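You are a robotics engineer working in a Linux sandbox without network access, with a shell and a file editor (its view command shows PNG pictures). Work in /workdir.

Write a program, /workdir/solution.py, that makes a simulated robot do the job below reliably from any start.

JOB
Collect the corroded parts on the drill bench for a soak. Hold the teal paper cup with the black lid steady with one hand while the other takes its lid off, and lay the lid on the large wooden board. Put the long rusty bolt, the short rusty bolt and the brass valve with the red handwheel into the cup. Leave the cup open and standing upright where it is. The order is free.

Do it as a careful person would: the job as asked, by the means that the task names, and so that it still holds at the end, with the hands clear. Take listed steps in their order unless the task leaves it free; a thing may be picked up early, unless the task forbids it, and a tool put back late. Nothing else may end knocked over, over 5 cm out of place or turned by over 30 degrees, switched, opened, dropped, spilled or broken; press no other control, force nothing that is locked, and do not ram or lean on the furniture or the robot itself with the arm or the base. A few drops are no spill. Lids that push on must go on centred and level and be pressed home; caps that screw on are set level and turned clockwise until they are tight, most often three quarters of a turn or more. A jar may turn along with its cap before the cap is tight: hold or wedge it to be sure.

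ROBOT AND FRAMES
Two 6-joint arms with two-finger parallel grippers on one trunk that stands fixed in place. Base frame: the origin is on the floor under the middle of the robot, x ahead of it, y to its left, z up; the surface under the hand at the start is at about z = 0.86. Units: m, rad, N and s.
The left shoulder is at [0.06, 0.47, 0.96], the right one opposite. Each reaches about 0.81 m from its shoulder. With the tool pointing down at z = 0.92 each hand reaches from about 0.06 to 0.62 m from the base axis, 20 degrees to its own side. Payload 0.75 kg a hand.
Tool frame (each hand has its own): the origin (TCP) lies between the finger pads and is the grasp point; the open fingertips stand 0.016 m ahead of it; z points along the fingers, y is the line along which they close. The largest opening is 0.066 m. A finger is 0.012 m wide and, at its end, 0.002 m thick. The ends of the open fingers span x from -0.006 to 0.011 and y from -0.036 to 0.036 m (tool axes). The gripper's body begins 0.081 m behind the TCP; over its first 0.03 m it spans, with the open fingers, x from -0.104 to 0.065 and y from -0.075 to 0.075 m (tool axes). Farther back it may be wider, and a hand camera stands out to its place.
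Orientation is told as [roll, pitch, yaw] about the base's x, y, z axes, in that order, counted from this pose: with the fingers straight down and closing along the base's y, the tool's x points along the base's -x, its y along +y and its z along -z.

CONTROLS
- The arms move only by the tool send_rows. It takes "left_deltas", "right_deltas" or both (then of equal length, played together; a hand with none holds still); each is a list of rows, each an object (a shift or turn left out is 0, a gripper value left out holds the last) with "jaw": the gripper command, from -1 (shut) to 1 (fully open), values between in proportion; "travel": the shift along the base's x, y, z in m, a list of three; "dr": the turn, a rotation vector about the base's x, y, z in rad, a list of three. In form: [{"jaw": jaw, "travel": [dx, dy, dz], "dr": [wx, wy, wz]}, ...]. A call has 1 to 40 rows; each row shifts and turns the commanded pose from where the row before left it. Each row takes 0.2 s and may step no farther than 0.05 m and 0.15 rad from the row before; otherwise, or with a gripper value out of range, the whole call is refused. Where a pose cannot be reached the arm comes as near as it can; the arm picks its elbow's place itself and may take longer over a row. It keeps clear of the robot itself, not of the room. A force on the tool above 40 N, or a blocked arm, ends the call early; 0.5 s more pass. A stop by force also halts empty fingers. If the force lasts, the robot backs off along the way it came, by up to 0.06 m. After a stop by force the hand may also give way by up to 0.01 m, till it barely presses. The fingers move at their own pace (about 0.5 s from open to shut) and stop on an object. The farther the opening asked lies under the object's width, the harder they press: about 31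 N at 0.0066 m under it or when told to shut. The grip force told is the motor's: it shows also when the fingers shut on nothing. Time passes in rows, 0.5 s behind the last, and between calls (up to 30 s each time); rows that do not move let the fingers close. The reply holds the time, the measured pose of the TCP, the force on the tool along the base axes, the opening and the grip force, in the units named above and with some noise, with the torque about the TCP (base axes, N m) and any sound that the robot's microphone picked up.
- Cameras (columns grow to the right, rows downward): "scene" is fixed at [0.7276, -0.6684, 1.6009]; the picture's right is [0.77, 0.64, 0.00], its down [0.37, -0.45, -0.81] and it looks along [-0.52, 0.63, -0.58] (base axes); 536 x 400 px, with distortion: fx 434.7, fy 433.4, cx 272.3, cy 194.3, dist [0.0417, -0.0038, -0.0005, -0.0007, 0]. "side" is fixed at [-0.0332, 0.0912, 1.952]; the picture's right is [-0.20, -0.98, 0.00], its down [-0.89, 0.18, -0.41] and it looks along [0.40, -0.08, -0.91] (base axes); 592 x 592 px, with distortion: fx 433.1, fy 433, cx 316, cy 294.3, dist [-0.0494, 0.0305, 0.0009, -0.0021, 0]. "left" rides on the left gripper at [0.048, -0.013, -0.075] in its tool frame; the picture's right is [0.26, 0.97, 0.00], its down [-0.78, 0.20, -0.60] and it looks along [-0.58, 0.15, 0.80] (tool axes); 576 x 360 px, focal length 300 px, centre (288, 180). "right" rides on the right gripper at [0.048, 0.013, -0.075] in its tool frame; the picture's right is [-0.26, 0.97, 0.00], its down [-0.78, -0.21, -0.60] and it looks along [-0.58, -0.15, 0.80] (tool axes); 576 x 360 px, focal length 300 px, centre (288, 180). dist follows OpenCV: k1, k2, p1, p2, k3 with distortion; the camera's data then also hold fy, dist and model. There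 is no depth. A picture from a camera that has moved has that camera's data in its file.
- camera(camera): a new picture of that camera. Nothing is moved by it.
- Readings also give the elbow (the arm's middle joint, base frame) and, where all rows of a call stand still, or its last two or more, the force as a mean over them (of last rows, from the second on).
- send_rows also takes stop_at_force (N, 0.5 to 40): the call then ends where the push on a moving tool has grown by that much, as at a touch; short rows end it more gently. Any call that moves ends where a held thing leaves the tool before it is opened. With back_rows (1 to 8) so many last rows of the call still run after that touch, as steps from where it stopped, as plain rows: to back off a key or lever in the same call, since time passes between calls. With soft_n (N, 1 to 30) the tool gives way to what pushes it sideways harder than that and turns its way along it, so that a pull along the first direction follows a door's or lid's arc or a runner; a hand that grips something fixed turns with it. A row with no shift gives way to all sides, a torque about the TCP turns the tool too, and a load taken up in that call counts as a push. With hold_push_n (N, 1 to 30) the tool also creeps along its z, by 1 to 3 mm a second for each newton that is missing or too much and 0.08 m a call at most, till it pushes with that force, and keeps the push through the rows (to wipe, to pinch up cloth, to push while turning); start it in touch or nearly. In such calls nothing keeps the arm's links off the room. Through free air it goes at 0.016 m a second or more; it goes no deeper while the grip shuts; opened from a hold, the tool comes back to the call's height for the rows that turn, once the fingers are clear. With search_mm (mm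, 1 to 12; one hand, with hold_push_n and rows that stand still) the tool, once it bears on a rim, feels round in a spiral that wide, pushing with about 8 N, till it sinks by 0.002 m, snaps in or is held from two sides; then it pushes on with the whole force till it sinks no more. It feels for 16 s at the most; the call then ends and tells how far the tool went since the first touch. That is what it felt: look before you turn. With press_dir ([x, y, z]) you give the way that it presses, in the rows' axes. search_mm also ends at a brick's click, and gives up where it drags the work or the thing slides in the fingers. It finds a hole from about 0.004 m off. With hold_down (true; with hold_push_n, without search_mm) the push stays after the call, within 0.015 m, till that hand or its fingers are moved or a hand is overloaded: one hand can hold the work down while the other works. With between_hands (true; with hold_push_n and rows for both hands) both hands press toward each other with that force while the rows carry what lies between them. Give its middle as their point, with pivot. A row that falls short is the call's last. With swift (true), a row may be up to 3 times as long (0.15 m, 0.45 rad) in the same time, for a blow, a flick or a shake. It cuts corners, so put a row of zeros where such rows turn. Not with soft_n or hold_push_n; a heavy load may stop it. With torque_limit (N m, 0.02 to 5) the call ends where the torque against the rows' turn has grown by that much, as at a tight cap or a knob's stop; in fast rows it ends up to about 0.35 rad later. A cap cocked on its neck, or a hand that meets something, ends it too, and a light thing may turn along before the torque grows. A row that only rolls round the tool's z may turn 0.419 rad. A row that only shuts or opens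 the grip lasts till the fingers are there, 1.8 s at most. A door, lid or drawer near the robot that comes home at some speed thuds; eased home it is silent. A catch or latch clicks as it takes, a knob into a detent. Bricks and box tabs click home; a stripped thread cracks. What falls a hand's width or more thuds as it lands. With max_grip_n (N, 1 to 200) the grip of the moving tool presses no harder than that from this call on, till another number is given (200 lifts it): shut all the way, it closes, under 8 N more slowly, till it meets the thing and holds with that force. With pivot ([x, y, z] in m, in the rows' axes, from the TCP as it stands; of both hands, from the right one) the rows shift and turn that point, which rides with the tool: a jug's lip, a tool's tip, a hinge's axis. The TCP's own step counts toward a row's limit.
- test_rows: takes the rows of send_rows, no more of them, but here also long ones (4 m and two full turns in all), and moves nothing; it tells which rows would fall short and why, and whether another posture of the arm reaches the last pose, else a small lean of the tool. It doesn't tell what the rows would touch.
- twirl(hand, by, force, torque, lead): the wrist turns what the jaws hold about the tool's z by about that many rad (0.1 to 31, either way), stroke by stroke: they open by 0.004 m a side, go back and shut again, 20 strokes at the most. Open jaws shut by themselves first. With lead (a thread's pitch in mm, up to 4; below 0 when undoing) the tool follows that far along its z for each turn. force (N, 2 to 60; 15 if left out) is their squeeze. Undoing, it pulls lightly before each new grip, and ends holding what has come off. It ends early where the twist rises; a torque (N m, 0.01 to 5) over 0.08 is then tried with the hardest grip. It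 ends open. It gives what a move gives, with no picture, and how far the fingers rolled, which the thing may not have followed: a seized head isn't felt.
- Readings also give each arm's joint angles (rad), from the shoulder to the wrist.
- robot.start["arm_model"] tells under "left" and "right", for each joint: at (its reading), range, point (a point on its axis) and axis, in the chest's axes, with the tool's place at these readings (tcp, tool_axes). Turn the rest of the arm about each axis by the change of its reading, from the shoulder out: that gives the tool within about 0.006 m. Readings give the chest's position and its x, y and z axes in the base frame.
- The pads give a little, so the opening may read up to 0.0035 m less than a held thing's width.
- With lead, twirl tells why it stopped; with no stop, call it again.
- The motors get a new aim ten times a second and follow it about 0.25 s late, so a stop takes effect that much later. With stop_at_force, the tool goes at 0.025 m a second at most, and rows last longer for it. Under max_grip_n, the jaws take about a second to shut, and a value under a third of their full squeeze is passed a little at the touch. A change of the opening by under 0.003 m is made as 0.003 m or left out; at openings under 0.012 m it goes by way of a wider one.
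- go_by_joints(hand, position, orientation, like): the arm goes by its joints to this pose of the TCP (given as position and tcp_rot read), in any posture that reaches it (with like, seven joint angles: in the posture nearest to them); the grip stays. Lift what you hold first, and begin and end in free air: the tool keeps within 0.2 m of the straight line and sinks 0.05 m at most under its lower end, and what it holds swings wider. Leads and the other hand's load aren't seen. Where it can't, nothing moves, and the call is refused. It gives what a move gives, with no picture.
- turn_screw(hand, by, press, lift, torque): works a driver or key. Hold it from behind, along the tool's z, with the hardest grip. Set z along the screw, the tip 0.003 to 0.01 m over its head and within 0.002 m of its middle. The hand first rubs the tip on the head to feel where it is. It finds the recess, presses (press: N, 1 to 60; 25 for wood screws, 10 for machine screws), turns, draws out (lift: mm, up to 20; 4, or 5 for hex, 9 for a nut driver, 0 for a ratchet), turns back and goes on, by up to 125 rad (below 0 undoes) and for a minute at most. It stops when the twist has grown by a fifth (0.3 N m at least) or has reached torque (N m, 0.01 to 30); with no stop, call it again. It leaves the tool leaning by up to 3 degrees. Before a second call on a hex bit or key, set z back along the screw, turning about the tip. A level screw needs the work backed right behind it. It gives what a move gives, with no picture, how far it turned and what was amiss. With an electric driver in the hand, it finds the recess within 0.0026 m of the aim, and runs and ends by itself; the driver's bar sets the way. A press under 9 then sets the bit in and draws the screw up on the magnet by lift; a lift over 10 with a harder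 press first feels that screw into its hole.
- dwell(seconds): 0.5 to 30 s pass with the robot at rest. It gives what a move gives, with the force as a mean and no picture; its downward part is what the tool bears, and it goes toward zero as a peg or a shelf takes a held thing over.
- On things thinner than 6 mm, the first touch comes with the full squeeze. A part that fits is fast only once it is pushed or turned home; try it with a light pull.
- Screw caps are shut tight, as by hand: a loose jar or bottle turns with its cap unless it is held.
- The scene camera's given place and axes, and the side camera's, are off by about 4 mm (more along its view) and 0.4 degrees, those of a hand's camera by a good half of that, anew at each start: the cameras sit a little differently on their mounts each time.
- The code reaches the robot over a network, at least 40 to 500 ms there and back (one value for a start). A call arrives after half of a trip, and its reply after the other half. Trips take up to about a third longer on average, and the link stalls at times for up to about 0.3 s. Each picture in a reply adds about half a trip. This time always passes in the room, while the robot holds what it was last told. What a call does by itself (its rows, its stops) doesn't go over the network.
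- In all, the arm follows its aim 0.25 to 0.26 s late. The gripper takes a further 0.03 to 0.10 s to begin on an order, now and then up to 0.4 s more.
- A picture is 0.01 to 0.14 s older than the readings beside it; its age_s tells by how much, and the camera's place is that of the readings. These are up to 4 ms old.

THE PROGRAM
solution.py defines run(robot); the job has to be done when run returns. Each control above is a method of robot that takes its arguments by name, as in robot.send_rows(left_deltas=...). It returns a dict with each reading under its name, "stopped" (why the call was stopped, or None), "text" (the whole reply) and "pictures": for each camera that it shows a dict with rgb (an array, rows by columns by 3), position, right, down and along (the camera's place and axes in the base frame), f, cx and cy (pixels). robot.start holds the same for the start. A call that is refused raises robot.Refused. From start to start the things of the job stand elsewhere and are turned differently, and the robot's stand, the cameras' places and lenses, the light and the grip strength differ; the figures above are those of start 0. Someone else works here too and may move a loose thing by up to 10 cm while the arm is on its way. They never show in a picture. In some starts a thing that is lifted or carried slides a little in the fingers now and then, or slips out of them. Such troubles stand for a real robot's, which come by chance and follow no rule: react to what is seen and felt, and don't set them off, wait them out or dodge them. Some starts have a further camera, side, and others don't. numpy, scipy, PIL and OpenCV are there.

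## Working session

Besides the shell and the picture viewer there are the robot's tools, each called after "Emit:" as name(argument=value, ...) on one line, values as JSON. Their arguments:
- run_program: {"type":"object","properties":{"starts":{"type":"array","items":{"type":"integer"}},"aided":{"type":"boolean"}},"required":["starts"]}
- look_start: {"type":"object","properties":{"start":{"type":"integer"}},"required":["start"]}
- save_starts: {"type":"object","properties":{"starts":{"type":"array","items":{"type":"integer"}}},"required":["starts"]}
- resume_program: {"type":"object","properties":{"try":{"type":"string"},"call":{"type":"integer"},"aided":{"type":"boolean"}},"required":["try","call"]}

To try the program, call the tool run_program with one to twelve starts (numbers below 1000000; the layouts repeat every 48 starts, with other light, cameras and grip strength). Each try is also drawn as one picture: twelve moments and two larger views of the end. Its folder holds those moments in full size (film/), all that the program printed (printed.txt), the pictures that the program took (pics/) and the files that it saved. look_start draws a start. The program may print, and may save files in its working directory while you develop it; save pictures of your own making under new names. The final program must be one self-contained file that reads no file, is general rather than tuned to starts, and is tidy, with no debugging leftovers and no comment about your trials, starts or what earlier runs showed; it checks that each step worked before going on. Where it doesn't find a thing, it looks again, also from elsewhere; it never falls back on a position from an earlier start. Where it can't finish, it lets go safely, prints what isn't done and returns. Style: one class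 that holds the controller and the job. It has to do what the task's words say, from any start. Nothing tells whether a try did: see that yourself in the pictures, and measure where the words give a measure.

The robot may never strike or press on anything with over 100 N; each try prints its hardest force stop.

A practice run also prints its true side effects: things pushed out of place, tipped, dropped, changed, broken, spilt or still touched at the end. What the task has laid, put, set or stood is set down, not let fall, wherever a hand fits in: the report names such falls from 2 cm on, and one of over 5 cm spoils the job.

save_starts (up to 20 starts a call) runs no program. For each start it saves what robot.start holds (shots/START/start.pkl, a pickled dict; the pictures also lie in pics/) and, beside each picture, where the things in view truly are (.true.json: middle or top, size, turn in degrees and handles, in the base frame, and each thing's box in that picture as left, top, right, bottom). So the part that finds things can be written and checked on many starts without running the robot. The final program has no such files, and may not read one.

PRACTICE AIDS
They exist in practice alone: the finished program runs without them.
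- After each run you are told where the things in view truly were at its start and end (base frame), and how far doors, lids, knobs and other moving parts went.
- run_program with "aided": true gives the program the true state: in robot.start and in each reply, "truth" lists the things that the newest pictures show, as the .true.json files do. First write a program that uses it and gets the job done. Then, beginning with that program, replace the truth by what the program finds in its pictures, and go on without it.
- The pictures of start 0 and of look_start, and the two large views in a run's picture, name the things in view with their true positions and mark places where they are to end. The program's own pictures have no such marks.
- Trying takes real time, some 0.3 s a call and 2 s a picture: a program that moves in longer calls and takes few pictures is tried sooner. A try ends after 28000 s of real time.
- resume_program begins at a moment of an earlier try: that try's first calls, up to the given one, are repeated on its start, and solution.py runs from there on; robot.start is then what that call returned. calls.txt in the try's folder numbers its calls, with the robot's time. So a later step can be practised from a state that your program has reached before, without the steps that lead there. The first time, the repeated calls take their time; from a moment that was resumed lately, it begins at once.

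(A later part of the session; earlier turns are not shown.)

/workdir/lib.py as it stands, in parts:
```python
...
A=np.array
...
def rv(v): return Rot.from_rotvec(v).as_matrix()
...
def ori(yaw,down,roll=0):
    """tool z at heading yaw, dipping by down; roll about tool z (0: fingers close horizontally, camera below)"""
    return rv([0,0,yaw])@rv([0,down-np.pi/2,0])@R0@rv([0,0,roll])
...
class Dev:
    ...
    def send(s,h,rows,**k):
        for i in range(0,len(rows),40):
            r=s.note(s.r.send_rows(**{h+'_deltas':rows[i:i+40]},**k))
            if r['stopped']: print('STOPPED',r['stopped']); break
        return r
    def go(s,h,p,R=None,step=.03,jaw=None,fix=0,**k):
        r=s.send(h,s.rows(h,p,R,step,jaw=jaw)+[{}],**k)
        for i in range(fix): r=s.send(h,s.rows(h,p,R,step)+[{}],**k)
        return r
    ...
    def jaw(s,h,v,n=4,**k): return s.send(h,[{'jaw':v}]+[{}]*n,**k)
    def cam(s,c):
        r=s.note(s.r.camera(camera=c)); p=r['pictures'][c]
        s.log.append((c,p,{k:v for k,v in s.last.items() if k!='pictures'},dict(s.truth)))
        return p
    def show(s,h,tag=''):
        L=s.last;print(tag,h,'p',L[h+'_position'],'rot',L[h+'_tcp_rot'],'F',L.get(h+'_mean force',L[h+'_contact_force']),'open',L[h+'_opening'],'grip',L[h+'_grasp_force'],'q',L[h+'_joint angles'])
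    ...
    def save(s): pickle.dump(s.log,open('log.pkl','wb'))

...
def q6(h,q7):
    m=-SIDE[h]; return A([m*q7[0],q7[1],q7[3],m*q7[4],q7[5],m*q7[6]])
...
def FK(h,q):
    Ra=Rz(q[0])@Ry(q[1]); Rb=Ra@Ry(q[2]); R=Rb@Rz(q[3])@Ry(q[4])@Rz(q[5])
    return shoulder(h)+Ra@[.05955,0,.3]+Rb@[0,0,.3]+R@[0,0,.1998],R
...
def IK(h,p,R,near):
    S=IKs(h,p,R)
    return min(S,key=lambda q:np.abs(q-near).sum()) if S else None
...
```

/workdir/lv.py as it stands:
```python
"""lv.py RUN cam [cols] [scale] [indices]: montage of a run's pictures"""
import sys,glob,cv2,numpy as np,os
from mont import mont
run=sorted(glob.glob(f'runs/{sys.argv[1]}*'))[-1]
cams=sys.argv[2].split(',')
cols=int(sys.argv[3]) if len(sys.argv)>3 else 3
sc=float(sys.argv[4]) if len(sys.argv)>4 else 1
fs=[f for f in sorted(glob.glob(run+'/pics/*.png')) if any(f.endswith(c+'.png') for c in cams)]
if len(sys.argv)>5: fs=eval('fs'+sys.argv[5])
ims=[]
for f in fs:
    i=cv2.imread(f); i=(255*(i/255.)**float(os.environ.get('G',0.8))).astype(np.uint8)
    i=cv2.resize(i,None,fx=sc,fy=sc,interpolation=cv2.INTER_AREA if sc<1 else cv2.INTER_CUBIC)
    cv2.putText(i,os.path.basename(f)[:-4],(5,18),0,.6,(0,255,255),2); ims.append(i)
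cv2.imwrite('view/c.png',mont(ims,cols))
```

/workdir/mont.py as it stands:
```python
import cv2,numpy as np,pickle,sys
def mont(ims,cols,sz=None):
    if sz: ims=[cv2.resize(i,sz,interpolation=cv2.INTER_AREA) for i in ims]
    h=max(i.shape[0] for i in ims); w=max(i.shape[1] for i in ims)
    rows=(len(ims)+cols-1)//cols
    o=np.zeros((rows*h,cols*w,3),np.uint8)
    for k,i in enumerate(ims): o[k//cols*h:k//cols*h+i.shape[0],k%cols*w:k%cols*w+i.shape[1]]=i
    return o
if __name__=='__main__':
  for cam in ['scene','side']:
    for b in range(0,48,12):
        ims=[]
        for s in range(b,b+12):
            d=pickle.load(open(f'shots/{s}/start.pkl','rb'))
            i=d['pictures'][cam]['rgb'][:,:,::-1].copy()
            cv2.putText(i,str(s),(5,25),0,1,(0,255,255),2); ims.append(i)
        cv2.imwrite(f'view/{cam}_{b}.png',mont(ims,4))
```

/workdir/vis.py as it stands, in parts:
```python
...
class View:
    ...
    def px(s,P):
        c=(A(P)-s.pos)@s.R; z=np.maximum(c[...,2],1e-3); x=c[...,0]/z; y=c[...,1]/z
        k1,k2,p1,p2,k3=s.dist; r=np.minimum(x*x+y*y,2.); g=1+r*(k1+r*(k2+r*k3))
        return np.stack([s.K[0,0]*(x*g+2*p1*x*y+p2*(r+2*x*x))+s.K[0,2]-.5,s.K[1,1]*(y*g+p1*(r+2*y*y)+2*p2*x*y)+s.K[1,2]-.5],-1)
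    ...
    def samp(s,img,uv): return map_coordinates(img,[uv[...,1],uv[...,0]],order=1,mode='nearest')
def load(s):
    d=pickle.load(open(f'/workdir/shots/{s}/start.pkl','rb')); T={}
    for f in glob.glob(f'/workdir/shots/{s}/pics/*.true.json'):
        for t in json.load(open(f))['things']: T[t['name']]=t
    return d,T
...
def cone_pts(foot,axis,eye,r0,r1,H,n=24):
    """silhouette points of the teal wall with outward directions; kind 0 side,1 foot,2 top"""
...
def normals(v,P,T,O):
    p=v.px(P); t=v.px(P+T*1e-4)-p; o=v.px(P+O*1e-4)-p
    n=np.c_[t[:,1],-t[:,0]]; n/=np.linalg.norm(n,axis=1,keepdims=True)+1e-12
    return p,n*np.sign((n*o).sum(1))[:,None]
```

```bash
cd /workdir; cat >> vis.py <<'E'

from scipy.spatial import cKDTree
CUP=(.0303,.0441,.157)
def finger_mask(v,p,R,op,grow=5):
    m=np.zeros((v.h,v.w),np.uint8)
    for sg in (1,-1):
        P=A([[x,sg*(op/2+y),z] for z,xs,ys in ((.0165,(-.007,.011),(-.001,.004)),(-.02,(-.016,.018),(-.001,.016)),(-.055,(-.03,.027),(-.001,.04))) for x in xs for y in ys])
        cv2.fillConvexPoly(m,cv2.convexHull(v.px(p+P@R.T).round().astype(np.int32)),1)
    return cv2.dilate(m,np.ones((2*grow+1,)*2,np.uint8))>0
def teal(v):
    im=cv2.GaussianBlur(v.rgb.astype(np.float32),(0,0),.8); r,g,b=im[...,0],im[...,1],im[...,2]
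    return ((g-r)/(g+r+20)>.10)&((g-r)>1.2*(b-g))
def cup_contour(v,near,hide=None):
    m=teal(v).astype(np.uint8); n,lab,st,ce=cv2.connectedComponentsWithStats(m)
    cnt=np.bincount(lab[near].ravel(),minlength=n); cnt[0]=0
    if cnt.max()<30: return None
    m=np.isin(lab,np.where(cnt>.08*cnt.max())[0]).astype(np.uint8)
    C=np.vstack([c[:,0] for c in cv2.findContours(m,cv2.RETR_EXTERNAL,cv2.CHAIN_APPROX_NONE)[0]])
    ok=(C[:,0]>2)&(C[:,0]<v.w-3)&(C[:,1]>2)&(C[:,1]<v.h-3)
    if hide is not None: ok&=~hide[C[:,1],C[:,0]]
    return C[ok].astype(float)
def fit_cup(v,foot,hide=None,st=.08,sp=.03,shape=CUP,axis=A([0,0,1.])):
    H=shape[2]; mid=foot+axis*H/2
    def pose(x):
        a=axis+[x[3],x[4],0]; a/=np.linalg.norm(a); return mid+x[:3]-a*H/2,a
    def model(x,n=40):
        P,T,O,k=cone_pts(*pose(x),v.pos,*shape,n=n); return P,T,O,k
    x=np.zeros(5); near=np.zeros((v.h,v.w),np.uint8)
    cv2.fillConvexPoly(near,cv2.convexHull(v.px(model(x)[0]).clip(-3000,3000).astype(np.int32)),1)
    C=cup_contour(v,cv2.dilate(near,np.ones((31,31)))>0,hide)
    if C is None or len(C)<20: return None
    C=C[::max(1,len(C)//300)]
    W=1/A([sp,sp,sp,st,st]); im=v.rgb.astype(np.float32); g=im[...,1]-im[...,0]
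    for it,sc in enumerate([30,30,20,20,12,12,8,8,5,5,3,3,2,2,1.2,1.2,.8,.8,.6,.6,.6]):
        P,T,O,k=model(x); p,n=normals(v,P,T,O)
        J=np.stack([((v.px(model(x+e*1e-5)[0])-p)*n).sum(1)/1e-5 for e in np.eye(5)],1)
        _,i=cKDTree(p).query(C); Q=C
        if sc<2.5:
            t=np.arange(-3.5,3.6,.25); pr=v.samp(g,C[:,None]+t[None,:,None]*n[i][:,None])
            gr=np.maximum(pr[:,:-1]-pr[:,1:],0)**2+1e-6; Q=C+n[i]*((gr*(t[1:]-.125)).sum(1)/gr.sum(1))[:,None]
        r=((Q-p[i])*n[i]).sum(1); w=1/(1+(r/sc)**2)**2/sc**2*.1
        Hs=(J[i]*w[:,None]).T@J[i]+np.diag(W**2); x=x+np.linalg.solve(Hs,(J[i]*w[:,None]).T@r-W**2*x)
    f,a=pose(x); good=np.abs(r)<1.5
    return dict(foot=f,axis=a,fit=good.mean(),rms=np.sqrt(np.mean(r[good]**2)),cov=np.linalg.inv(Hs),pts=p,C=C,kinds=np.bincount(k[i][good],minlength=3))
def hand_cup(d,h,foot,pic=None,**k):
    v=View(pic or d.cam(h)); p,R=d.pose(h)
    return fit_cup(v,A(foot),finger_mask(v,p,R,d.last[h+'_opening']),**k)
E
cat > t1.py <<'E'
from vis import *
from mont import mont
import time
ims=[]
for run in ['005','007']:
  for c,pic,L,T in pickle.load(open(glob.glob(f'runs/{run}*')[0]+'/log.pkl','rb')):
    if c!='right': continue
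    v=View(pic); p,R=FK(c,q6(c,L[c+'_joint angles'])); foot=A([.338,.06,.86])
    fm=finger_mask(v,p,R,L[c+'_opening']); t=time.time()
    o=fit_cup(v,foot,fm)
    print((o['foot']+o['axis']*.172-foot-[0,0,.172])*1000,np.degrees(o['axis'][:2]),round(o['fit'],2),round(o['rms'],2),o['kinds'],np.sqrt(np.diag(o['cov']))*1000,round(time.time()-t,2))
    i=v.rgb[...,::-1].copy(); i[fm,2]+=40
    for q in o['pts']: cv2.circle(i,tuple(q.round().astype(int)),1,(0,0,255),-1)
    ims.append(i)
cv2.imwrite('view/c.png',mont(ims[:9],3))
E
python3 t1.py
```

```text
[ 7.2088 12.5715 -5.0478] [ 5.76   -1.8775] 0.55 0.54 [45  0 80] [ 2.0887  2.8003  3.8566 36.0622 43.9135] 0.08
[19.8336 12.5512  4.4215] [ 3.675  -2.9357] 0.44 0.49 [87  0 61] [ 0.5478  1.1667  0.8757 10.6918 17.4105] 0.07
[17.988  10.4668  6.0175] [ 3.5039 -2.8256] 0.37 0.49 [88  0 35] [ 0.3858  0.8658  0.8333 10.692  22.633 ] 0.07
[18.3524 -5.7361  7.2956] [ 3.4134 -2.3936] 0.39 0.51 [76  6 44] [ 0.4034  0.7272  0.2924  7.5147 13.0721] 0.07
[ 18.2064 -16.782    3.9011] [ 3.2847 -3.5253] 0.59 0.63 [ 59   0 164] [ 0.7855  0.952   0.5795  9.0787 12.2562] 0.07
[ 18.7164 -17.2269   2.807 ] [ 2.6022 -3.2916] 0.87 0.5 [247  86 148] [0.2639 0.2914 0.2532 2.8656 2.688 ] 0.08
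[26.6726 -5.5416  0.2524] [ 3.2713 -2.4639] 0.59 0.46 [213  24  58] [ 1.1304  1.4147  0.9633 11.6362 14.3405] 0.07
[23.8742 -6.4112 -0.9346] [ 3.7075 -1.9292] 0.69 0.43 [214   0  66] [ 0.798   1.0033  0.9779  9.3402 10.8677] 0.07
[ 18.0009 -13.2302   1.168 ] [ 3.845 -1.625] 0.77 0.41 [207   0  64] [15.9373 20.4439  4.8928 21.4319 27.1584] 0.07
[24.161  -3.3935  2.4826] [5.4564 0.5834] 0.78 0.37 [195   0  58] [17.2279 21.9384  5.1896 17.3299 21.4349] 0.07
```

View /workdir/view/c.png

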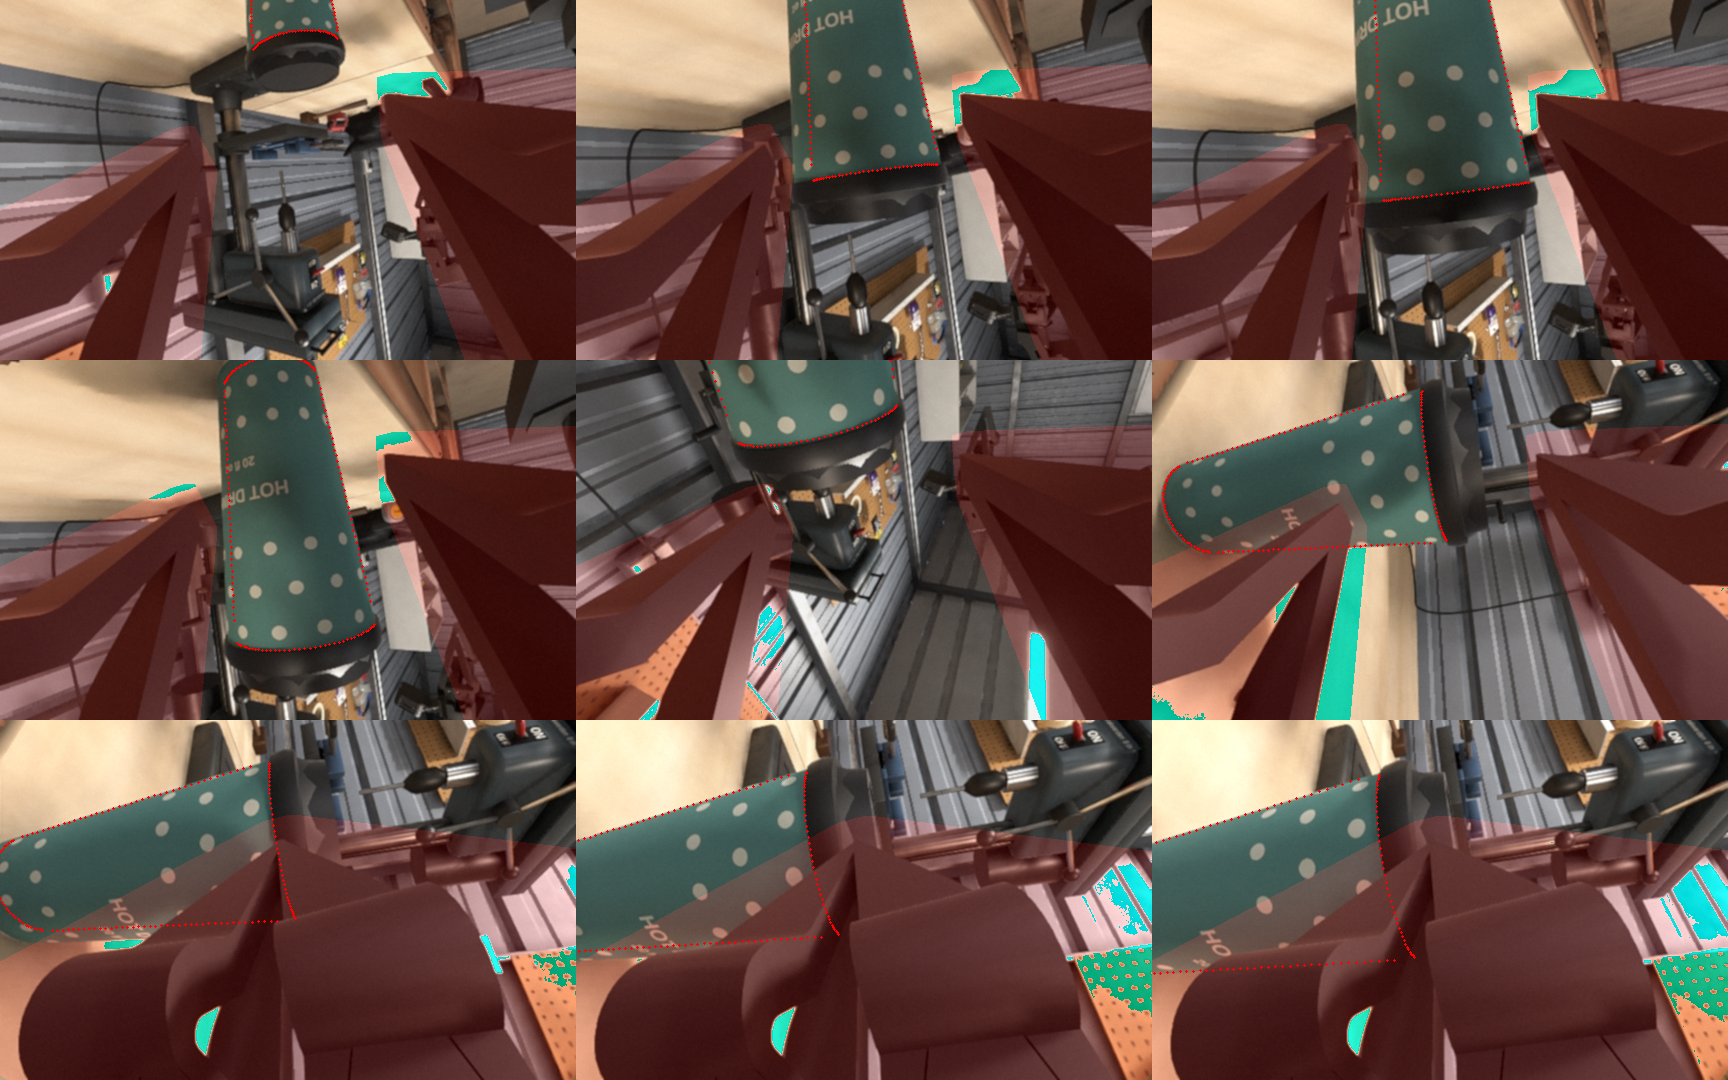

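```bash
cd /workdir; python3 - <<'E'
from vis import *
from mont import mont
# fingers: pixels dark in nearly all start pictures
ims=[]
for h in ['left','right']:
    S=A([load(s)[0]['pictures'][h]['rgb'].max(2) for s in range(48)])
    m=np.percentile(S,85,axis=0).astype(np.uint8); i=cv2.cvtColor(m,cv2.COLOR_GRAY2BGR)
    d,_=load(0); v=View(d['pictures'][h]); p,R=FK(h,q6(h,d[h+'_joint angles'])); op=.066
    for sg in (1,-1):
        P=A([[x,sg*(op/2+y),z] for z,xs,ys in ((.016,(-.006,.006),(0,.003)),(-.02,(-.0135,.0135),(0,.012)),(-.05,(-.022,.020),(0,.022))) for x in xs for y in ys])
        q=v.px(p+P@R.T); cv2.polylines(i,[cv2.convexHull(q.round().astype(np.int32))],True,(0,0,255))
        for k in q: cv2.circle(i,tuple(k.round().astype(int)),2,(0,255,0),-1)
    ims.append(cv2.resize(i,None,fx=1.5,fy=1.5))
cv2.imwrite('view/c.png',mont(ims,2))
E
```

```text
(no output)
```

View /workdir/view/c.png

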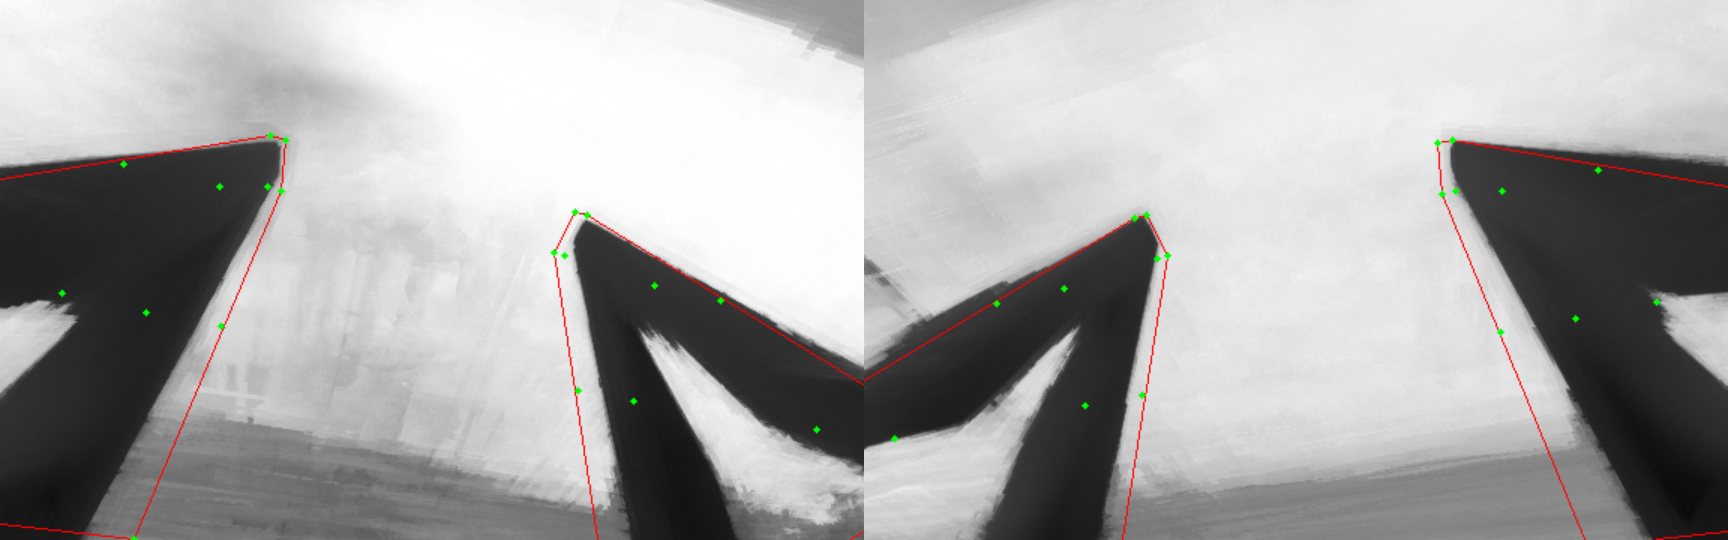

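```bash
cd /workdir; python3 - <<'E'
s=open('vis.py').read()
s=s.replace("((.0165,(-.007,.011),(-.001,.004)),(-.02,(-.016,.018),(-.001,.016)),(-.055,(-.03,.027),(-.001,.04)))","((.016,(-.006,.006),(0,.003)),(-.02,(-.0125,.0145),(0,.012)),(-.05,(-.02,.023),(0,.022)))").replace("grow=5","grow=6")
s=s.replace("""    if hide is not None: ok&=~hide[C[:,1],C[:,0]]
""","""    if hide is not None: ok&=~hide[C[:,1],C[:,0]]
    hull=np.zeros_like(m); cv2.fillConvexPoly(hull,cv2.convexHull(C),1)
    edge=cv2.erode(hull,np.ones((5,5),np.uint8))==0
    g=cv2.GaussianBlur(v.rgb[...,1].astype(np.float32),(0,0),.7); mf=m.astype(np.float32)
    out=cv2.blur(g*(1-mf),(5,5))/(cv2.blur(1-mf,(5,5))+1e-6); ins=cv2.blur(g*mf,(7,7))/(cv2.blur(mf,(7,7))+1e-6)
    ok&=(edge|(out<.85*ins))[C[:,1],C[:,0]]
""")
open('vis.py','w').write(s)
E
python3 t1.py
cat > solution.py <<'E'
import sys; sys.path.insert(0,'/workdir')
from vis import *
def seen(d,h,foot,hh):
    o=hand_cup(d,h,foot); d.p(' cup seen',(o['foot']+o['axis']*hh),np.degrees(o['axis'][:2]).round(1),round(o['fit'],2),o['kinds'],(np.sqrt(np.diag(o['cov']))*1000).round(1)); return o
def upright(a): 
    w=np.cross([0,0,1],a); return rv(w/np.linalg.norm(w)*np.arcsin(np.linalg.norm(w)))
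def run(robot):
    d=Dev(robot)
    foot=A(d.truth['paper coffee cup']['centre']); foot[2]=.86
    h='left'
    yaw=np.arctan2(foot[1]-.47,foot[0]-.06); u=A([np.cos(yaw),np.sin(yaw),0])
    R=ori(yaw,np.radians(28))
    d.jgo(h,foot-u*.16+[0,0,.12],R); d.show(h)
    o=seen(d,h,foot,.03)
    E=upright(o['axis']); g=o['foot']+o['axis']*.032
    d.go(h,g-E@u*.10+[0,0,.02],E@R,fix=1); d.show(h)
    o=seen(d,h,o['foot'],.03)
    E=upright(o['axis']); g=o['foot']+o['axis']*.032
    d.go(h,g-E@u*.065,E@R,step=.01,fix=1); d.show(h)
    o=seen(d,h,o['foot'],.03)
    E=upright(o['axis']); g=o['foot']+o['axis']*.032
    for k in (.045,.035,.028,.022,.016):
        d.go(h,g-E@u*k,E@R,step=.005); d.show(h)
    o=seen(d,h,o['foot'],.03)
    d.jaw(h,-1,6,max_grip_n=10); d.show(h)
    d.jaw(h,-1,6,max_grip_n=200); d.show(h)
    o=seen(d,h,o['foot'],.03)
    d.cam('scene')
    d.save()
E
```

```text
[ 3.7022  4.8979 -0.7004] [ 4.9381 -1.7433] 0.91 0.38 [31  0 68] [ 2.1482  2.9734  3.8867 37.6549 43.366 ] 0.05
[13.7778 -2.762   4.7076] [ 3.7786 -2.8409] 0.79 0.43 [104   0 133] [ 0.4837  1.0781  0.7734 11.1134 13.8639] 0.07
[15.0246  5.2986  6.4626] [ 2.7541 -3.2629] 0.66 0.42 [92  0 69] [ 0.4063  1.0007  0.6929  8.5902 18.1652] 0.07
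[ 14.2244 -14.626    5.1023] [ 2.7879 -3.6245] 0.78 0.54 [206  11  92] [0.2331 0.3091 0.1646 4.2658 6.1749] 0.07
[ 17.9292 -17.3659   3.5251] [ 3.4522 -3.3714] 0.89 0.62 [ 60   0 162] [ 0.7384  0.8742  0.5588  9.2594 12.6077] 0.06
[ 18.5082 -17.3093   2.9102] [ 2.5445 -3.2735] 0.94 0.5 [234  96 148] [0.2783 0.2984 0.2645 3.0447 2.6836] 0.08
[ 18.5299 -15.7392   2.1417] [ 2.9478 -2.7617] 0.98 0.41 [217  28  71] [0.6786 0.8377 0.637  7.4102 8.8158] 0.07
[ 19.8164 -11.1962   0.6977] [ 3.5313 -1.9111] 0.96 0.29 [176   0  87] [0.6457 0.8021 0.8186 7.7839 8.3254] 0.07
[20.8427 -9.2294  0.5719] [ 3.1268 -2.3772] 0.93 0.35 [189   0  85] [0.5991 0.7373 0.8045 7.7699 8.9206] 0.06
[24.8444 -2.3397  2.4298] [5.2058 0.3637] 0.95 0.31 [195   0  79] [0.5626 0.6861 0.7408 8.3945 9.4644] 0.04
```

Emit:
run_program(starts=[2], aided=true)

```text
start 2: the program ran to its end; ended at 22 s after 18 calls; force stops 0; side effects: coffee cup is still touched; picture: runs/008_start2/film.png
truly, at the start (base frame, m): paper coffee cup middle [0.338, 0.06, 0.941], turned 4.0 degrees; long rusty bolt middle [0.328, -0.134, 0.868], turned 96.0 degrees; short rusty bolt middle [0.433, -0.069, 0.868], turned 150.0 degrees; tarnished brass valve middle [0.464, -0.221, 0.888], turned -88.0 degrees; drill vise screw middle [0.453, 0.355, 1.07], turned to -0.0 degrees (shut 0.0, open 2520.0); drill vise jaw middle [0.53, 0.355, 1.069], slid to -0.0 (shut 0.0, open 0.028); drill press switch middle [0.52, 0.355, 1.331], turned to -0.0 degrees (shut 0.0, open 50.0); drill press chuck middle [0.585, 0.355, 1.212], turned to 0.0 degrees (shut 0.0, open 360.0); drill press table middle [0.59, 0.355, 1.041], slid to 0.06 (shut 0.0, open 0.08); drill press quill middle [0.585, 0.355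, 1.303], slid to -0.0 (shut 0.0, open 0.07); pine block middle [0.55, -0.37, 0.875], turned 0.0 degrees; drill press feed lever middle [0.62, 0.269, 1.33], turned to -0.0 degrees (shut 0.0, open 160.0); cup lid middle [0.338, 0.06, 1.032], turned 4.0 degrees
truly, at the end (base frame, m): paper coffee cup middle [0.343, 0.056, 0.942], turned 8.0 degrees; long rusty bolt middle [0.328, -0.134, 0.868], turned 96.0 degrees; short rusty bolt middle [0.433, -0.069, 0.868], turned 150.0 degrees; tarnished brass valve middle [0.464, -0.221, 0.888], turned -88.0 degrees; cup lid middle [0.344, 0.057, 1.032], turned 8.0 degrees; spring clamp handle middle [0.33, -0.205, 0.712], turned to -0.2 degrees (shut -28.0, open 14.0); spring clamp middle [0.296, -0.205, 0.711], turned 0.0 degrees; drill vise screw middle [0.453, 0.355, 1.07], turned to -0.0 degrees (shut 0.0, open 2520.0); drill vise jaw middle [0.53, 0.355, 1.069], slid to -0.0 (shut 0.0, open 0.028); pine block middle [0.55, -0.37, 0.875], turned 0.0 degrees; drill press table middle [0.59, 0.355, 1.041], slid to 0.06 (shut 0.0, open 0.08); oak board middle [0.65, -0.2, 0.875], turned 0.0 degrees; spring clamp middle [0.296, -0.33, 0.711], turned 0.0 degrees
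truly, parts that move: drill vise screw turns from 0 (shut) to 2520 (open) degrees: -0 at the start, -0 to -0 on the way, -0 at the end; drill vise jaw slides from 0 (shut) to 28 (open) mm: -0 at the start, -0 to -0 on the way, -0 at the end; drill press switch turns from 0 (shut) to 50 (open) degrees: -0 at the start, -0 to -0 on the way, -0 at the end; drill press chuck turns from 0 (shut) to 360 (open) degrees: 0 at the start, 0 to 0 on the way, 0 at the end; drill press table slides from 0 (shut) to 80 (open) mm: 60 at the start, 60 to 60 on the way, 60 at the end; drill press quill slides from 0 (shut) to 70 (open) mm: -0 at the start, -0 to -0 on the way, -0 at the end; drill press feed lever turns from 0 (shut) to 160 (open) degrees: -0 at the start, -0 to -0 on the way, -0 at the end; spring clamp handle turns from -28 (shut) to 14 (open) degrees: -0.2 at the start, -0.2 to -0.2 on the way, -0.2 at the end
```

```bash
cd /workdir; cat runs/008*/log.txt;  G=0.7 python3 lv.py 008 left,scene 3 .8 '[2:]'
```

```text
 l [0.2496 0.1926 0.9727] z [ 0.49 -0.72 -0.49] F [  8. -11.  -1.] op 0.066 0.0 pap[338,60,941]y4t0 cup[338,60,1032]y4t0
 cup seen [0.3366 0.0507 0.8907] [-1.2 -0.8] 0.77 [135   9  81] [ 1.   1.   0.4 15.5 15.5]
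 l [0.2805 0.1339 0.9132] z [ 0.51 -0.73 -0.46] F [-5. 12.  2.] op 0.066 0.1 pap[338,60,941]y4t0 cup[338,60,1032]y4t0
 cup seen [0.3319 0.0517 0.8918] [ 0.5 -1.6] 0.79 [229  99 114] [0.2 0.2 0.1 5.4 6.8]
 l [0.2939 0.1041 0.8946] z [ 0.48 -0.72 -0.5 ] F [-6.  6.  4.] op 0.066 0.0 pap[338,60,941]y4t0 cup[338,60,1032]y4t0
 cup seen [0.3312 0.0534 0.8927] [-1.  -0.3] 0.96 [336 117   0] [0.3 0.3 0.2 6.7 6.8]
 l [0.3075 0.0929 0.8956] z [ 0.5  -0.73 -0.47] F [-8.  9.  6.] op 0.066 0.0 pap[338,60,941]y4t0 cup[338,60,1032]y4t0
 l [0.3134 0.0838 0.8934] z [ 0.51 -0.72 -0.47] F [-5. 11.  6.] op 0.066 0.0 pap[338,60,941]y4t0 cup[338,60,1032]y4t0
 l [0.315  0.0754 0.8955] z [ 0.51 -0.73 -0.46] F [-7. 10.  4.] op 0.066 0.1 pap[338,60,941]y4t0 cup[338,60,1032]y4t0
 l [0.3176 0.0706 0.8948] z [ 0.5  -0.73 -0.46] F [-9. 11.  4.] op 0.066 0.1 pap[338,59,941]y4t0 cup[338,59,1032]y4t0
 l [0.3229 0.0672 0.8945] z [ 0.51 -0.73 -0.46] F [-5. 12.  4.] op 0.066 0.0 pap[342,58,941]y5t0 cup[342,58,1032]y5t0
 cup seen [0.336  0.0511 0.8923] [-0.6 -0.6] 0.85 [137 171   0] [0.8 0.5 0.3 8.6 6.1]
 l [0.323  0.0657 0.8948] z [ 0.5  -0.73 -0.47] F [-5.  9.  4.] op 0.0608 7.9 pap[341,57,941]y5t0 cup[341,57,1032]y5t0
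 l [0.3231 0.0653 0.895 ] z [ 0.51 -0.73 -0.47] F [-3.  6.  5.] op 0.0537 26.9 pap[343,56,942]y8t1 cup[344,57,1032]y8t1
 cup seen [0.3511 0.0309 0.8856] [ 1.6 -0.4] 0.82 [100 124   0] [ 1.3  1.2  0.6 13.3  8.4]
```

View /workdir/view/c.png

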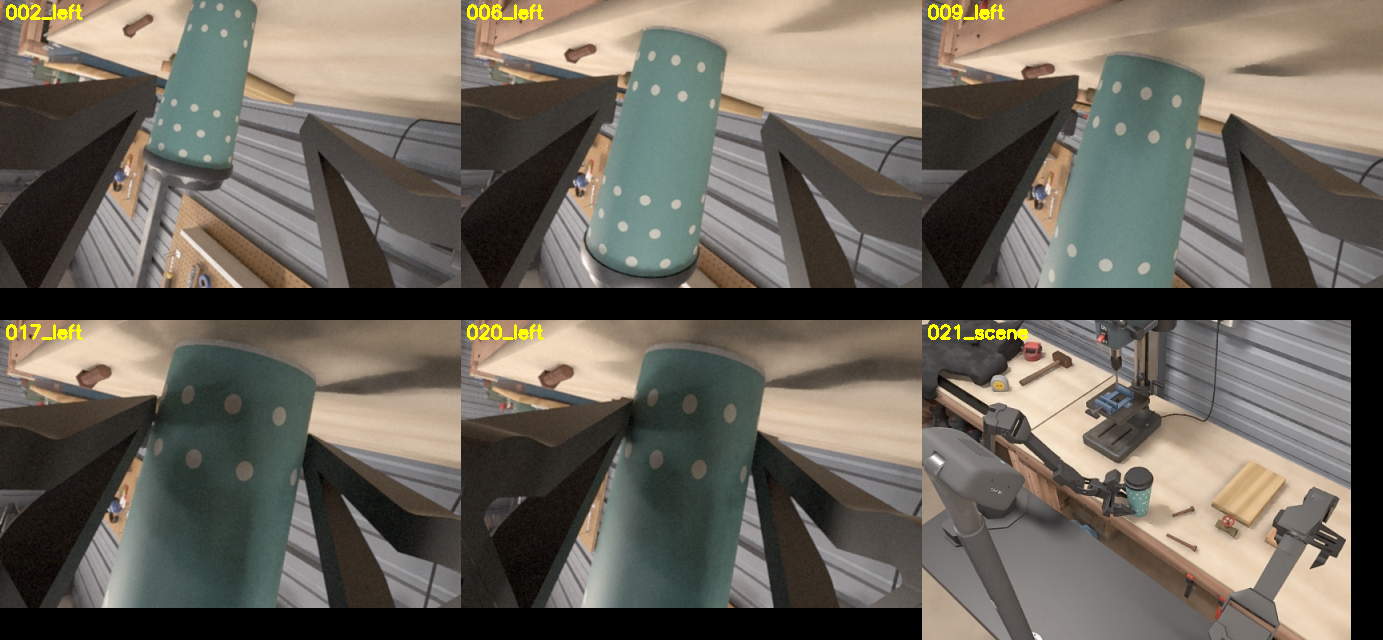

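```bash
cd /workdir; cat runs/008*/calls.txt | tail -5; sed -i 's/CUP=(.0303,.0441,.157)/CUP=(.0303,.0438,.1555)/' vis.py; cat >> lib.py <<'E'

# commanded pose tracking
_jgo0=_jgo; _send0=_send
def _jgo(s,h,p,R,near=None):
    r=_jgo0(s,h,p,R,near); s.__dict__.setdefault('cmd',{})[h]=(A(p),R); s.jl(h); return r
def _send(s,h,rows,**k):
    r=_send0(s,h,rows,**k); c=s.__dict__.setdefault('cmd',{})
    if h in c:
        p,R=c[h]
        for w in rows: p=p+w.get('travel',[0,0,0]); R=rv(w.get('dr',[0,0,0]))@R
        c[h]=(p,R); s.jl(h)
    return r
def _jl(s,h):
    q=IK(h,*s.cmd[h],s.q(h))
    if q is not None:
        with open('joints.txt','a') as f: print(h[0],q.round(3),((q-s.q(h))*1000).round(0),file=f)
Dev.jgo=_jgo; Dev.send=_send; Dev.jl=_jl
E
cat >> vis.py <<'E'
def seen(d,h,foot,hh,**k):
    o=hand_cup(d,h,foot,**k); d.p(' cup seen',(o['foot']+o['axis']*hh),np.degrees(o['axis'][:2]).round(1),round(o['fit'],2),o['kinds'],(np.sqrt(np.diag(o['cov']))*1000).round(1)); return o
def upright(a): 
    w=np.cross([0,0,1],a); return rv(w/np.linalg.norm(w)*np.arcsin(np.linalg.norm(w)))
E
cat > solution.py <<'E'
import sys; sys.path.insert(0,'/workdir')
from vis import *
def run(robot):
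    d=Dev(robot); d.cam('side'); H=CUP[2]
    foot=A(d.truth['paper coffee cup']['centre']); foot[2]=.863
    h='right'
    yaw=np.arctan2(foot[1]+.47,foot[0]-.06); u=A([np.cos(yaw),np.sin(yaw),0])
    R=ori(yaw,0,np.pi/2); op=.044
    d.jaw(h,op/.033-1)
    d.jgo(h,foot-u*.13+[0,0,.18],R); d.show(h)
    o=seen(d,h,foot,H)
    def at(r,z):
        E=upright(o['axis']); return o['foot']+o['axis']*(H+z+op/2)-E@u*(r+.016),E@R
    d.go(h,*at(.075,-.008),fix=1); d.show(h)
    o=seen(d,h,o['foot'],H)
    d.go(h,*at(.055,-.008),step=.005,fix=1); d.show(h)
    o=seen(d,h,o['foot'],H)
    for r in (.05,.046,.043,.041):
        d.go(h,*at(r,-.008),step=.005); d.show(h,r); d.p('     ',at(r,-.008)[0])
    d.cam(h)
    for i in range(14):
        d.send(h,[{'travel':[0,0,.003]},{},{}]); d.show(h); d.show('left','      ')
        if i%3==2: d.cam(h)
    d.save()
E
```

```text
14 16.8 s camera
15 19.2 s send_rows
16 21.3 s send_rows
17 21.5 s camera
18 21.9 s camera
```

Emit:
resume_program(try="008_start2", call=16, aided=true)

```text
start 2: the program ran to its end; ended at 58 s after 33 calls; force stops 0; side effects: coffee cup is still touched; coffee cup/cap is still touched; picture: runs/009_start2/film.png
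truly, at the start (base frame, m): paper coffee cup middle [0.338, 0.06, 0.941], turned 4.0 degrees; long rusty bolt middle [0.328, -0.134, 0.868], turned 96.0 degrees; short rusty bolt middle [0.433, -0.069, 0.868], turned 150.0 degrees; tarnished brass valve middle [0.464, -0.221, 0.888], turned -88.0 degrees; drill vise screw middle [0.453, 0.355, 1.07], turned to -0.0 degrees (shut 0.0, open 2520.0); drill vise jaw middle [0.53, 0.355, 1.069], slid to -0.0 (shut 0.0, open 0.028); drill press switch middle [0.52, 0.355, 1.331], turned to -0.0 degrees (shut 0.0, open 50.0); drill press chuck middle [0.585, 0.355, 1.212], turned to 0.0 degrees (shut 0.0, open 360.0); drill press table middle [0.59, 0.355, 1.041], slid to 0.06 (shut 0.0, open 0.08); drill press quill middle [0.585, 0.355, 1.303], slid to -0.0 (shut 0.0, open 0.07); pine block middle [0.55, -0.37, 0.875], turned 0.0 degrees; drill press feed lever middle [0.62, 0.269, 1.33], turned to -0.0 degrees (shut 0.0, open 160.0); cup lid middle [0.338, 0.06, 1.032], turned 4.0 degrees
truly, at the end (base frame, m): paper coffee cup middle [0.344, 0.058, 0.943], turned 9.0 degrees; long rusty bolt middle [0.328, -0.134, 0.868], turned 96.0 degrees; short rusty bolt middle [0.433, -0.069, 0.868], turned 150.0 degrees; tarnished brass valve middle [0.464, -0.221, 0.888], turned -88.0 degrees; cup lid middle [0.344, 0.063, 1.033], turned 9.0 degrees; spring clamp handle middle [0.33, -0.205, 0.712], turned to -0.2 degrees (shut -28.0, open 14.0); spring clamp middle [0.296, -0.205, 0.711], turned 0.0 degrees; drill vise screw middle [0.453, 0.355, 1.07], turned to -0.0 degrees (shut 0.0, open 2520.0); drill vise jaw middle [0.53, 0.355, 1.069], slid to -0.0 (shut 0.0, open 0.028); drill press table middle [0.59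, 0.355, 1.041], slid to 0.06 (shut 0.0, open 0.08); oak board middle [0.65, -0.2, 0.875], turned 0.0 degrees; spring clamp handle middle [0.33, -0.33, 0.712], turned to -0.2 degrees (shut -28.0, open 14.0); spring clamp middle [0.296, -0.33, 0.711], turned 0.0 degrees
truly, parts that move: drill vise screw turns from 0 (shut) to 2520 (open) degrees: -0 at the start, -0 to -0 on the way, -0 at the end; drill vise jaw slides from 0 (shut) to 28 (open) mm: -0 at the start, -0 to -0 on the way, -0 at the end; drill press switch turns from 0 (shut) to 50 (open) degrees: -0 at the start, -0 to -0 on the way, -0 at the end; drill press chuck turns from 0 (shut) to 360 (open) degrees: 0 at the start, 0 to 0 on the way, 0 at the end; drill press table slides from 0 (shut) to 80 (open) mm: 60 at the start, 60 to 60 on the way, 60 at the end; drill press quill slides from 0 (shut) to 70 (open) mm: -0 at the start, -0 to -0 on the way, -0 at the end; drill press feed lever turns from 0 (shut) to 160 (open) degrees: -0 at the start, -0 to -0 on the way, -0 at the end; spring clamp handle turns from -28 (shut) to 14 (open) degrees: -0.2 at the start, -0.2 to -0.2 on the way, -0.2 at the end
```

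```bash
cd /workdir; cat runs/009*/log.txt runs/009*/joints.txt;  G=0.7 python3 lv.py 009 right 3 .8 '[-6:]'
```

```text
 r [ 0.2831 -0.059   1.0419] z [ 0.48  0.88 -0.01] F [2. 0. 7.] op 0.044 0.1 pap[343,56,942]y8t1 cup[345,57,1032]y8t1
 cup seen [0.3614 0.0388 1.0218] [ 2.1 -3.2] 0.73 [117  82  89] [0.6 0.6 0.6 5.2 5.8]
 r [ 0.3177 -0.0419  1.032 ] z [0.47 0.88 0.04] F [ -6. -10.   4.] op 0.044 0.1 pap[343,55,942]y8t1 cup[345,56,1032]y8t1
 cup seen [0.3637 0.0398 1.0224] [ 3.  -3.1] 0.79 [147  27 128] [0.3 0.4 0.4 4.7 4.5]
 r [ 0.3313 -0.0224  1.0316] z [0.47 0.88 0.02] F [-3. -4. -1.] op 0.044 0.1 pap[343,55,942]y8t1 cup[345,56,1032]y8t1
 cup seen [0.3656 0.0461 1.0216] [ 3.  -3.2] 0.81 [138   6 118] [0.5 0.9 0.8 7.2 9.5]
0.05 r [ 0.3347 -0.0137  1.0389] z [0.48 0.88 0.03] F [ -6. -11.   2.] op 0.044 0.0 pap[343,55,942]y8t1 cup[345,56,1032]y8t1
      [ 0.335  -0.0127  1.0339]
0.046 r [ 0.3374 -0.0095  1.0334] z [0.48 0.88 0.02] F [ -5. -10.   4.] op 0.044 0.0 pap[343,55,942]y8t1 cup[345,56,1032]y8t1
      [ 0.3369 -0.0092  1.034 ]
0.043 r [ 0.3384 -0.0072  1.0341] z [0.48 0.88 0.03] F [ -6. -12.   3.] op 0.044 0.0 pap[343,55,942]y8t1 cup[345,56,1032]y8t1
      [ 0.3383 -0.0066  1.0341]
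0.041 r [ 0.3383 -0.0045  1.0345] z [0.47 0.88 0.03] F [ -8. -14.   2.] op 0.0439 0.1 pap[343,56,942]y8t1 cup[344,58,1033]y8t1
      [ 0.3393 -0.0048  1.0341]
 r [ 0.3389 -0.0037  1.035 ] z [0.47 0.88 0.03] F [ -7. -10.   0.] op 0.0438 0.0 pap[344,56,942]y8t2 cup[345,59,1033]y8t2
       l [0.3241 0.0649 0.895 ] z [ 0.51 -0.72 -0.46] F [-1.  3.  4.] op 0.0536 26.9 pap[344,56,942]y8t2 cup[345,59,1033]y8t2
 r [ 0.339  -0.0034  1.0333] z [0.47 0.88 0.02] F [-5. -6. -2.] op 0.0439 0.1 pap[344,56,942]y8t2 cup[345,59,1033]y8t2
       l [0.3245 0.065  0.8948] z [ 0.51 -0.73 -0.46] F [-1.  3.  3.] op 0.0536 26.9 pap[344,56,942]y8t2 cup[345,59,1033]y8t2
 r [ 0.3395 -0.0032  1.0319] z [0.47 0.88 0.01] F [-3. -7. -4.] op 0.044 0.0 pap[344,56,942]y9t2 cup[345,59,1033]y9t2
       l [0.3246 0.065  0.8948] z [ 0.51 -0.73 -0.46] F [-1.  3.  3.] op 0.0536 27.0 pap[344,56,942]y9t2 cup[345,59,1033]y9t2
 r [ 0.34   -0.0023  1.0324] z [0.47 0.88 0.  ] F [-3. -6. -6.] op 0.0439 0.0 pap[344,57,942]y9t2 cup[345,60,1033]y9t2
       l [0.3249 0.0651 0.8949] z [ 0.51 -0.72 -0.46] F [-1.  2.  4.] op 0.0536 26.9 pap[344,57,942]y9t2 cup[345,60,1033]y9t2
 r [ 0.3412 -0.0012  1.0329] z [ 0.47  0.88 -0.  ] F [-2. -4. -8.] op 0.0439 0.0 pap[345,57,942]y9t2 cup[346,61,1033]y9t2
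       l [0.325  0.0653 0.895 ] z [ 0.51 -0.72 -0.46] F [-1.  3.  4.] op 0.0535 27.1 pap[345,57,942]y9t2 cup[346,61,1033]y9t2
 r [ 0.3412 -0.0011  1.0331] z [ 0.47  0.88 -0.01] F [ -1.  -2. -10.] op 0.044 0.4 pap[345,57,942]y9t3 cup[346,61,1033]y9t3
       l [0.3251 0.0654 0.895 ] z [ 0.51 -0.72 -0.46] F [0. 3. 3.] op 0.0536 26.8 pap[345,57,942]y9t3 cup[346,61,1033]y9t3
 r [ 0.3409 -0.0008  1.0334] z [ 0.47  0.88 -0.01] F [ -1.  -1. -11.] op 0.0442 0.2 pap[345,57,942]y9t3 cup[346,61,1033]y9t3
       l [0.3252 0.0653 0.8951] z [ 0.51 -0.72 -0.46] F [-0.  2.  3.] op 0.0536 27.3 pap[345,57,942]y9t3 cup[346,61,1033]y9t3
 r [ 0.3408 -0.001   1.0353] z [ 0.47  0.88 -0.01] F [ -1.  -1. -12.] op 0.0441 0.2 pap[345,57,942]y9t3 cup[345,62,1033]y9t3
       l [0.3252 0.0653 0.8951] z [ 0.51 -0.73 -0.46] F [-0.  2.  3.] op 0.0536 27.1 pap[345,57,942]y9t3 cup[345,62,1033]y9t3
 r [ 0.341  -0.0007  1.0373] z [ 0.47  0.88 -0.02] F [ -1.  -1. -13.] op 0.0441 0.2 pap[345,57,942]y9t3 cup[345,62,1033]y9t3
       l [0.3253 0.0653 0.8951] z [ 0.51 -0.73 -0.46] F [0. 2. 3.] op 0.0536 27.4 pap[345,57,942]y9t3 cup[345,62,1033]y9t3
 r [ 0.3412 -0.0006  1.0407] z [ 0.47  0.88 -0.02] F [ -1.  -1. -12.] op 0.0441 0.7 pap[345,58,943]y9t3 cup[345,62,1033]y9t3
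       l [0.3253 0.0652 0.8952] z [ 0.51 -0.72 -0.46] F [-0.  3.  3.] op 0.0536 26.3 pap[345,58,943]y9t3 cup[345,62,1033]y9t3
 r [ 0.3409 -0.0009  1.0456] z [ 0.47  0.88 -0.01] F [  0.   0. -12.] op 0.0441 0.1 pap[344,57,943]y9t3 cup[345,63,1033]y9t3
       l [0.3253 0.0652 0.8952] z [ 0.51 -0.72 -0.46] F [0. 2. 3.] op 0.0536 26.8 pap[344,57,943]y9t3 cup[345,63,1033]y9t3
 r [ 0.3408 -0.0013  1.0485] z [ 0.47  0.88 -0.01] F [ -0.   0. -12.] op 0.0441 1.0 pap[344,57,943]y9t3 cup[344,63,1033]y9t3
       l [0.3252 0.0651 0.8952] z [ 0.51 -0.73 -0.46] F [0. 2. 3.] op 0.0536 26.7 pap[344,57,943]y9t3 cup[344,63,1033]y9t3
 r [ 0.3409 -0.0007  1.0513] z [ 0.47  0.88 -0.01] F [ -0.  -1. -12.] op 0.0441 0.3 pap[344,58,943]y9t3 cup[344,63,1033]y9t3
       l [0.3253 0.0651 0.8953] z [ 0.51 -0.73 -0.46] F [-0.  2.  3.] op 0.0536 26.4 pap[344,58,943]y9t3 cup[344,63,1033]y9t3
 r [ 0.3412 -0.0008  1.0538] z [ 0.47  0.88 -0.01] F [ -0.  -1. -12.] op 0.0442 0.7 pap[344,58,943]y9t4 cup[344,63,1033]y9t4
       l [0.3253 0.0651 0.8953] z [ 0.51 -0.73 -0.46] F [0. 2. 3.] op 0.0536 27.2 pap[344,58,943]y9t4 cup[344,63,1033]y9t4
r [ 1.077  0.002  2.377 -0.    -0.808  1.571] [ 4. -1.  2.  3. -7. -0.]
r [ 0.998  0.136  2.273 -0.105 -0.88   1.702] [  1.   5. -15.  10. -14.  -5.]
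r [ 0.994  0.141  2.256 -0.101 -0.885  1.697] [ -3.   1. -18.   2.  -4.  -1.]
r [ 0.992  0.184  2.166 -0.109 -0.826  1.718] [ -3.  -6. -16.  -6.   5.   6.]
r [ 0.992  0.175  2.169 -0.119 -0.816  1.726] [ -3. -15. -11.  -6.   6.   2.]
r [ 1.     0.2    2.129 -0.108 -0.808  1.717] [ -0.  -1. -13.  -3.  -5.   0.]
r [ 1.     0.222  2.113 -0.109 -0.809  1.717] [ -2.  -1. -13.  -6.  -4.   0.]
r [ 1.002  0.229  2.101 -0.109 -0.808  1.715] [ -0.   0. -14.  -8.  -3.  -1.]
r [ 1.003  0.234  2.091 -0.111 -0.8    1.717] [  1.  -2. -16.   2.   3.  -0.]
r [ 1.003  0.227  2.088 -0.112 -0.79   1.718] [  1.  -9. -13.   5.   6.  -5.]
r [ 1.003  0.22   2.086 -0.113 -0.781  1.72 ] [  1. -16. -14.   6.   4.  -3.]
r [ 1.003  0.213  2.083 -0.114 -0.771  1.721] [  1. -23. -15.   5.   2.  -2.]
r [ 1.003  0.206  2.08  -0.115 -0.762  1.723] [  1. -30. -13.   4.   2.  -1.]
r [ 1.003  0.2    2.077 -0.116 -0.752  1.725] [  1. -34. -10.   3.   0.  -1.]
r [ 1.003  0.193  2.074 -0.117 -0.742  1.726] [  1. -39. -10.   2.  -0.   0.]
r [ 1.003  0.186  2.071 -0.119 -0.733  1.728] [  1. -44. -13.   3.   2.  -2.]
r [ 1.003  0.18   2.068 -0.12  -0.723  1.73 ] [  1. -43. -12.   4.   0.  -1.]
r [ 1.003  0.174  2.064 -0.121 -0.713  1.731] [  1. -46. -15.   3.   3.  -2.]
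r [ 1.003  0.167  2.061 -0.123 -0.704  1.733] [  1. -46. -12.   3.  -1.  -2.]
r [ 1.003  0.161  2.057 -0.124 -0.694  1.735] [  1. -41. -15.   3.  -1.  -2.]
r [ 1.003  0.155  2.054 -0.126 -0.684  1.737] [  1. -39. -16.   3.  -0.  -1.]
r [ 1.003  0.149  2.05  -0.127 -0.674  1.739] [  1. -41. -15.   6.  -0.  -3.]
r [ 1.003  0.143  2.046 -0.129 -0.665  1.741] [  1. -40. -15.   4.  -2.  -3.]
```

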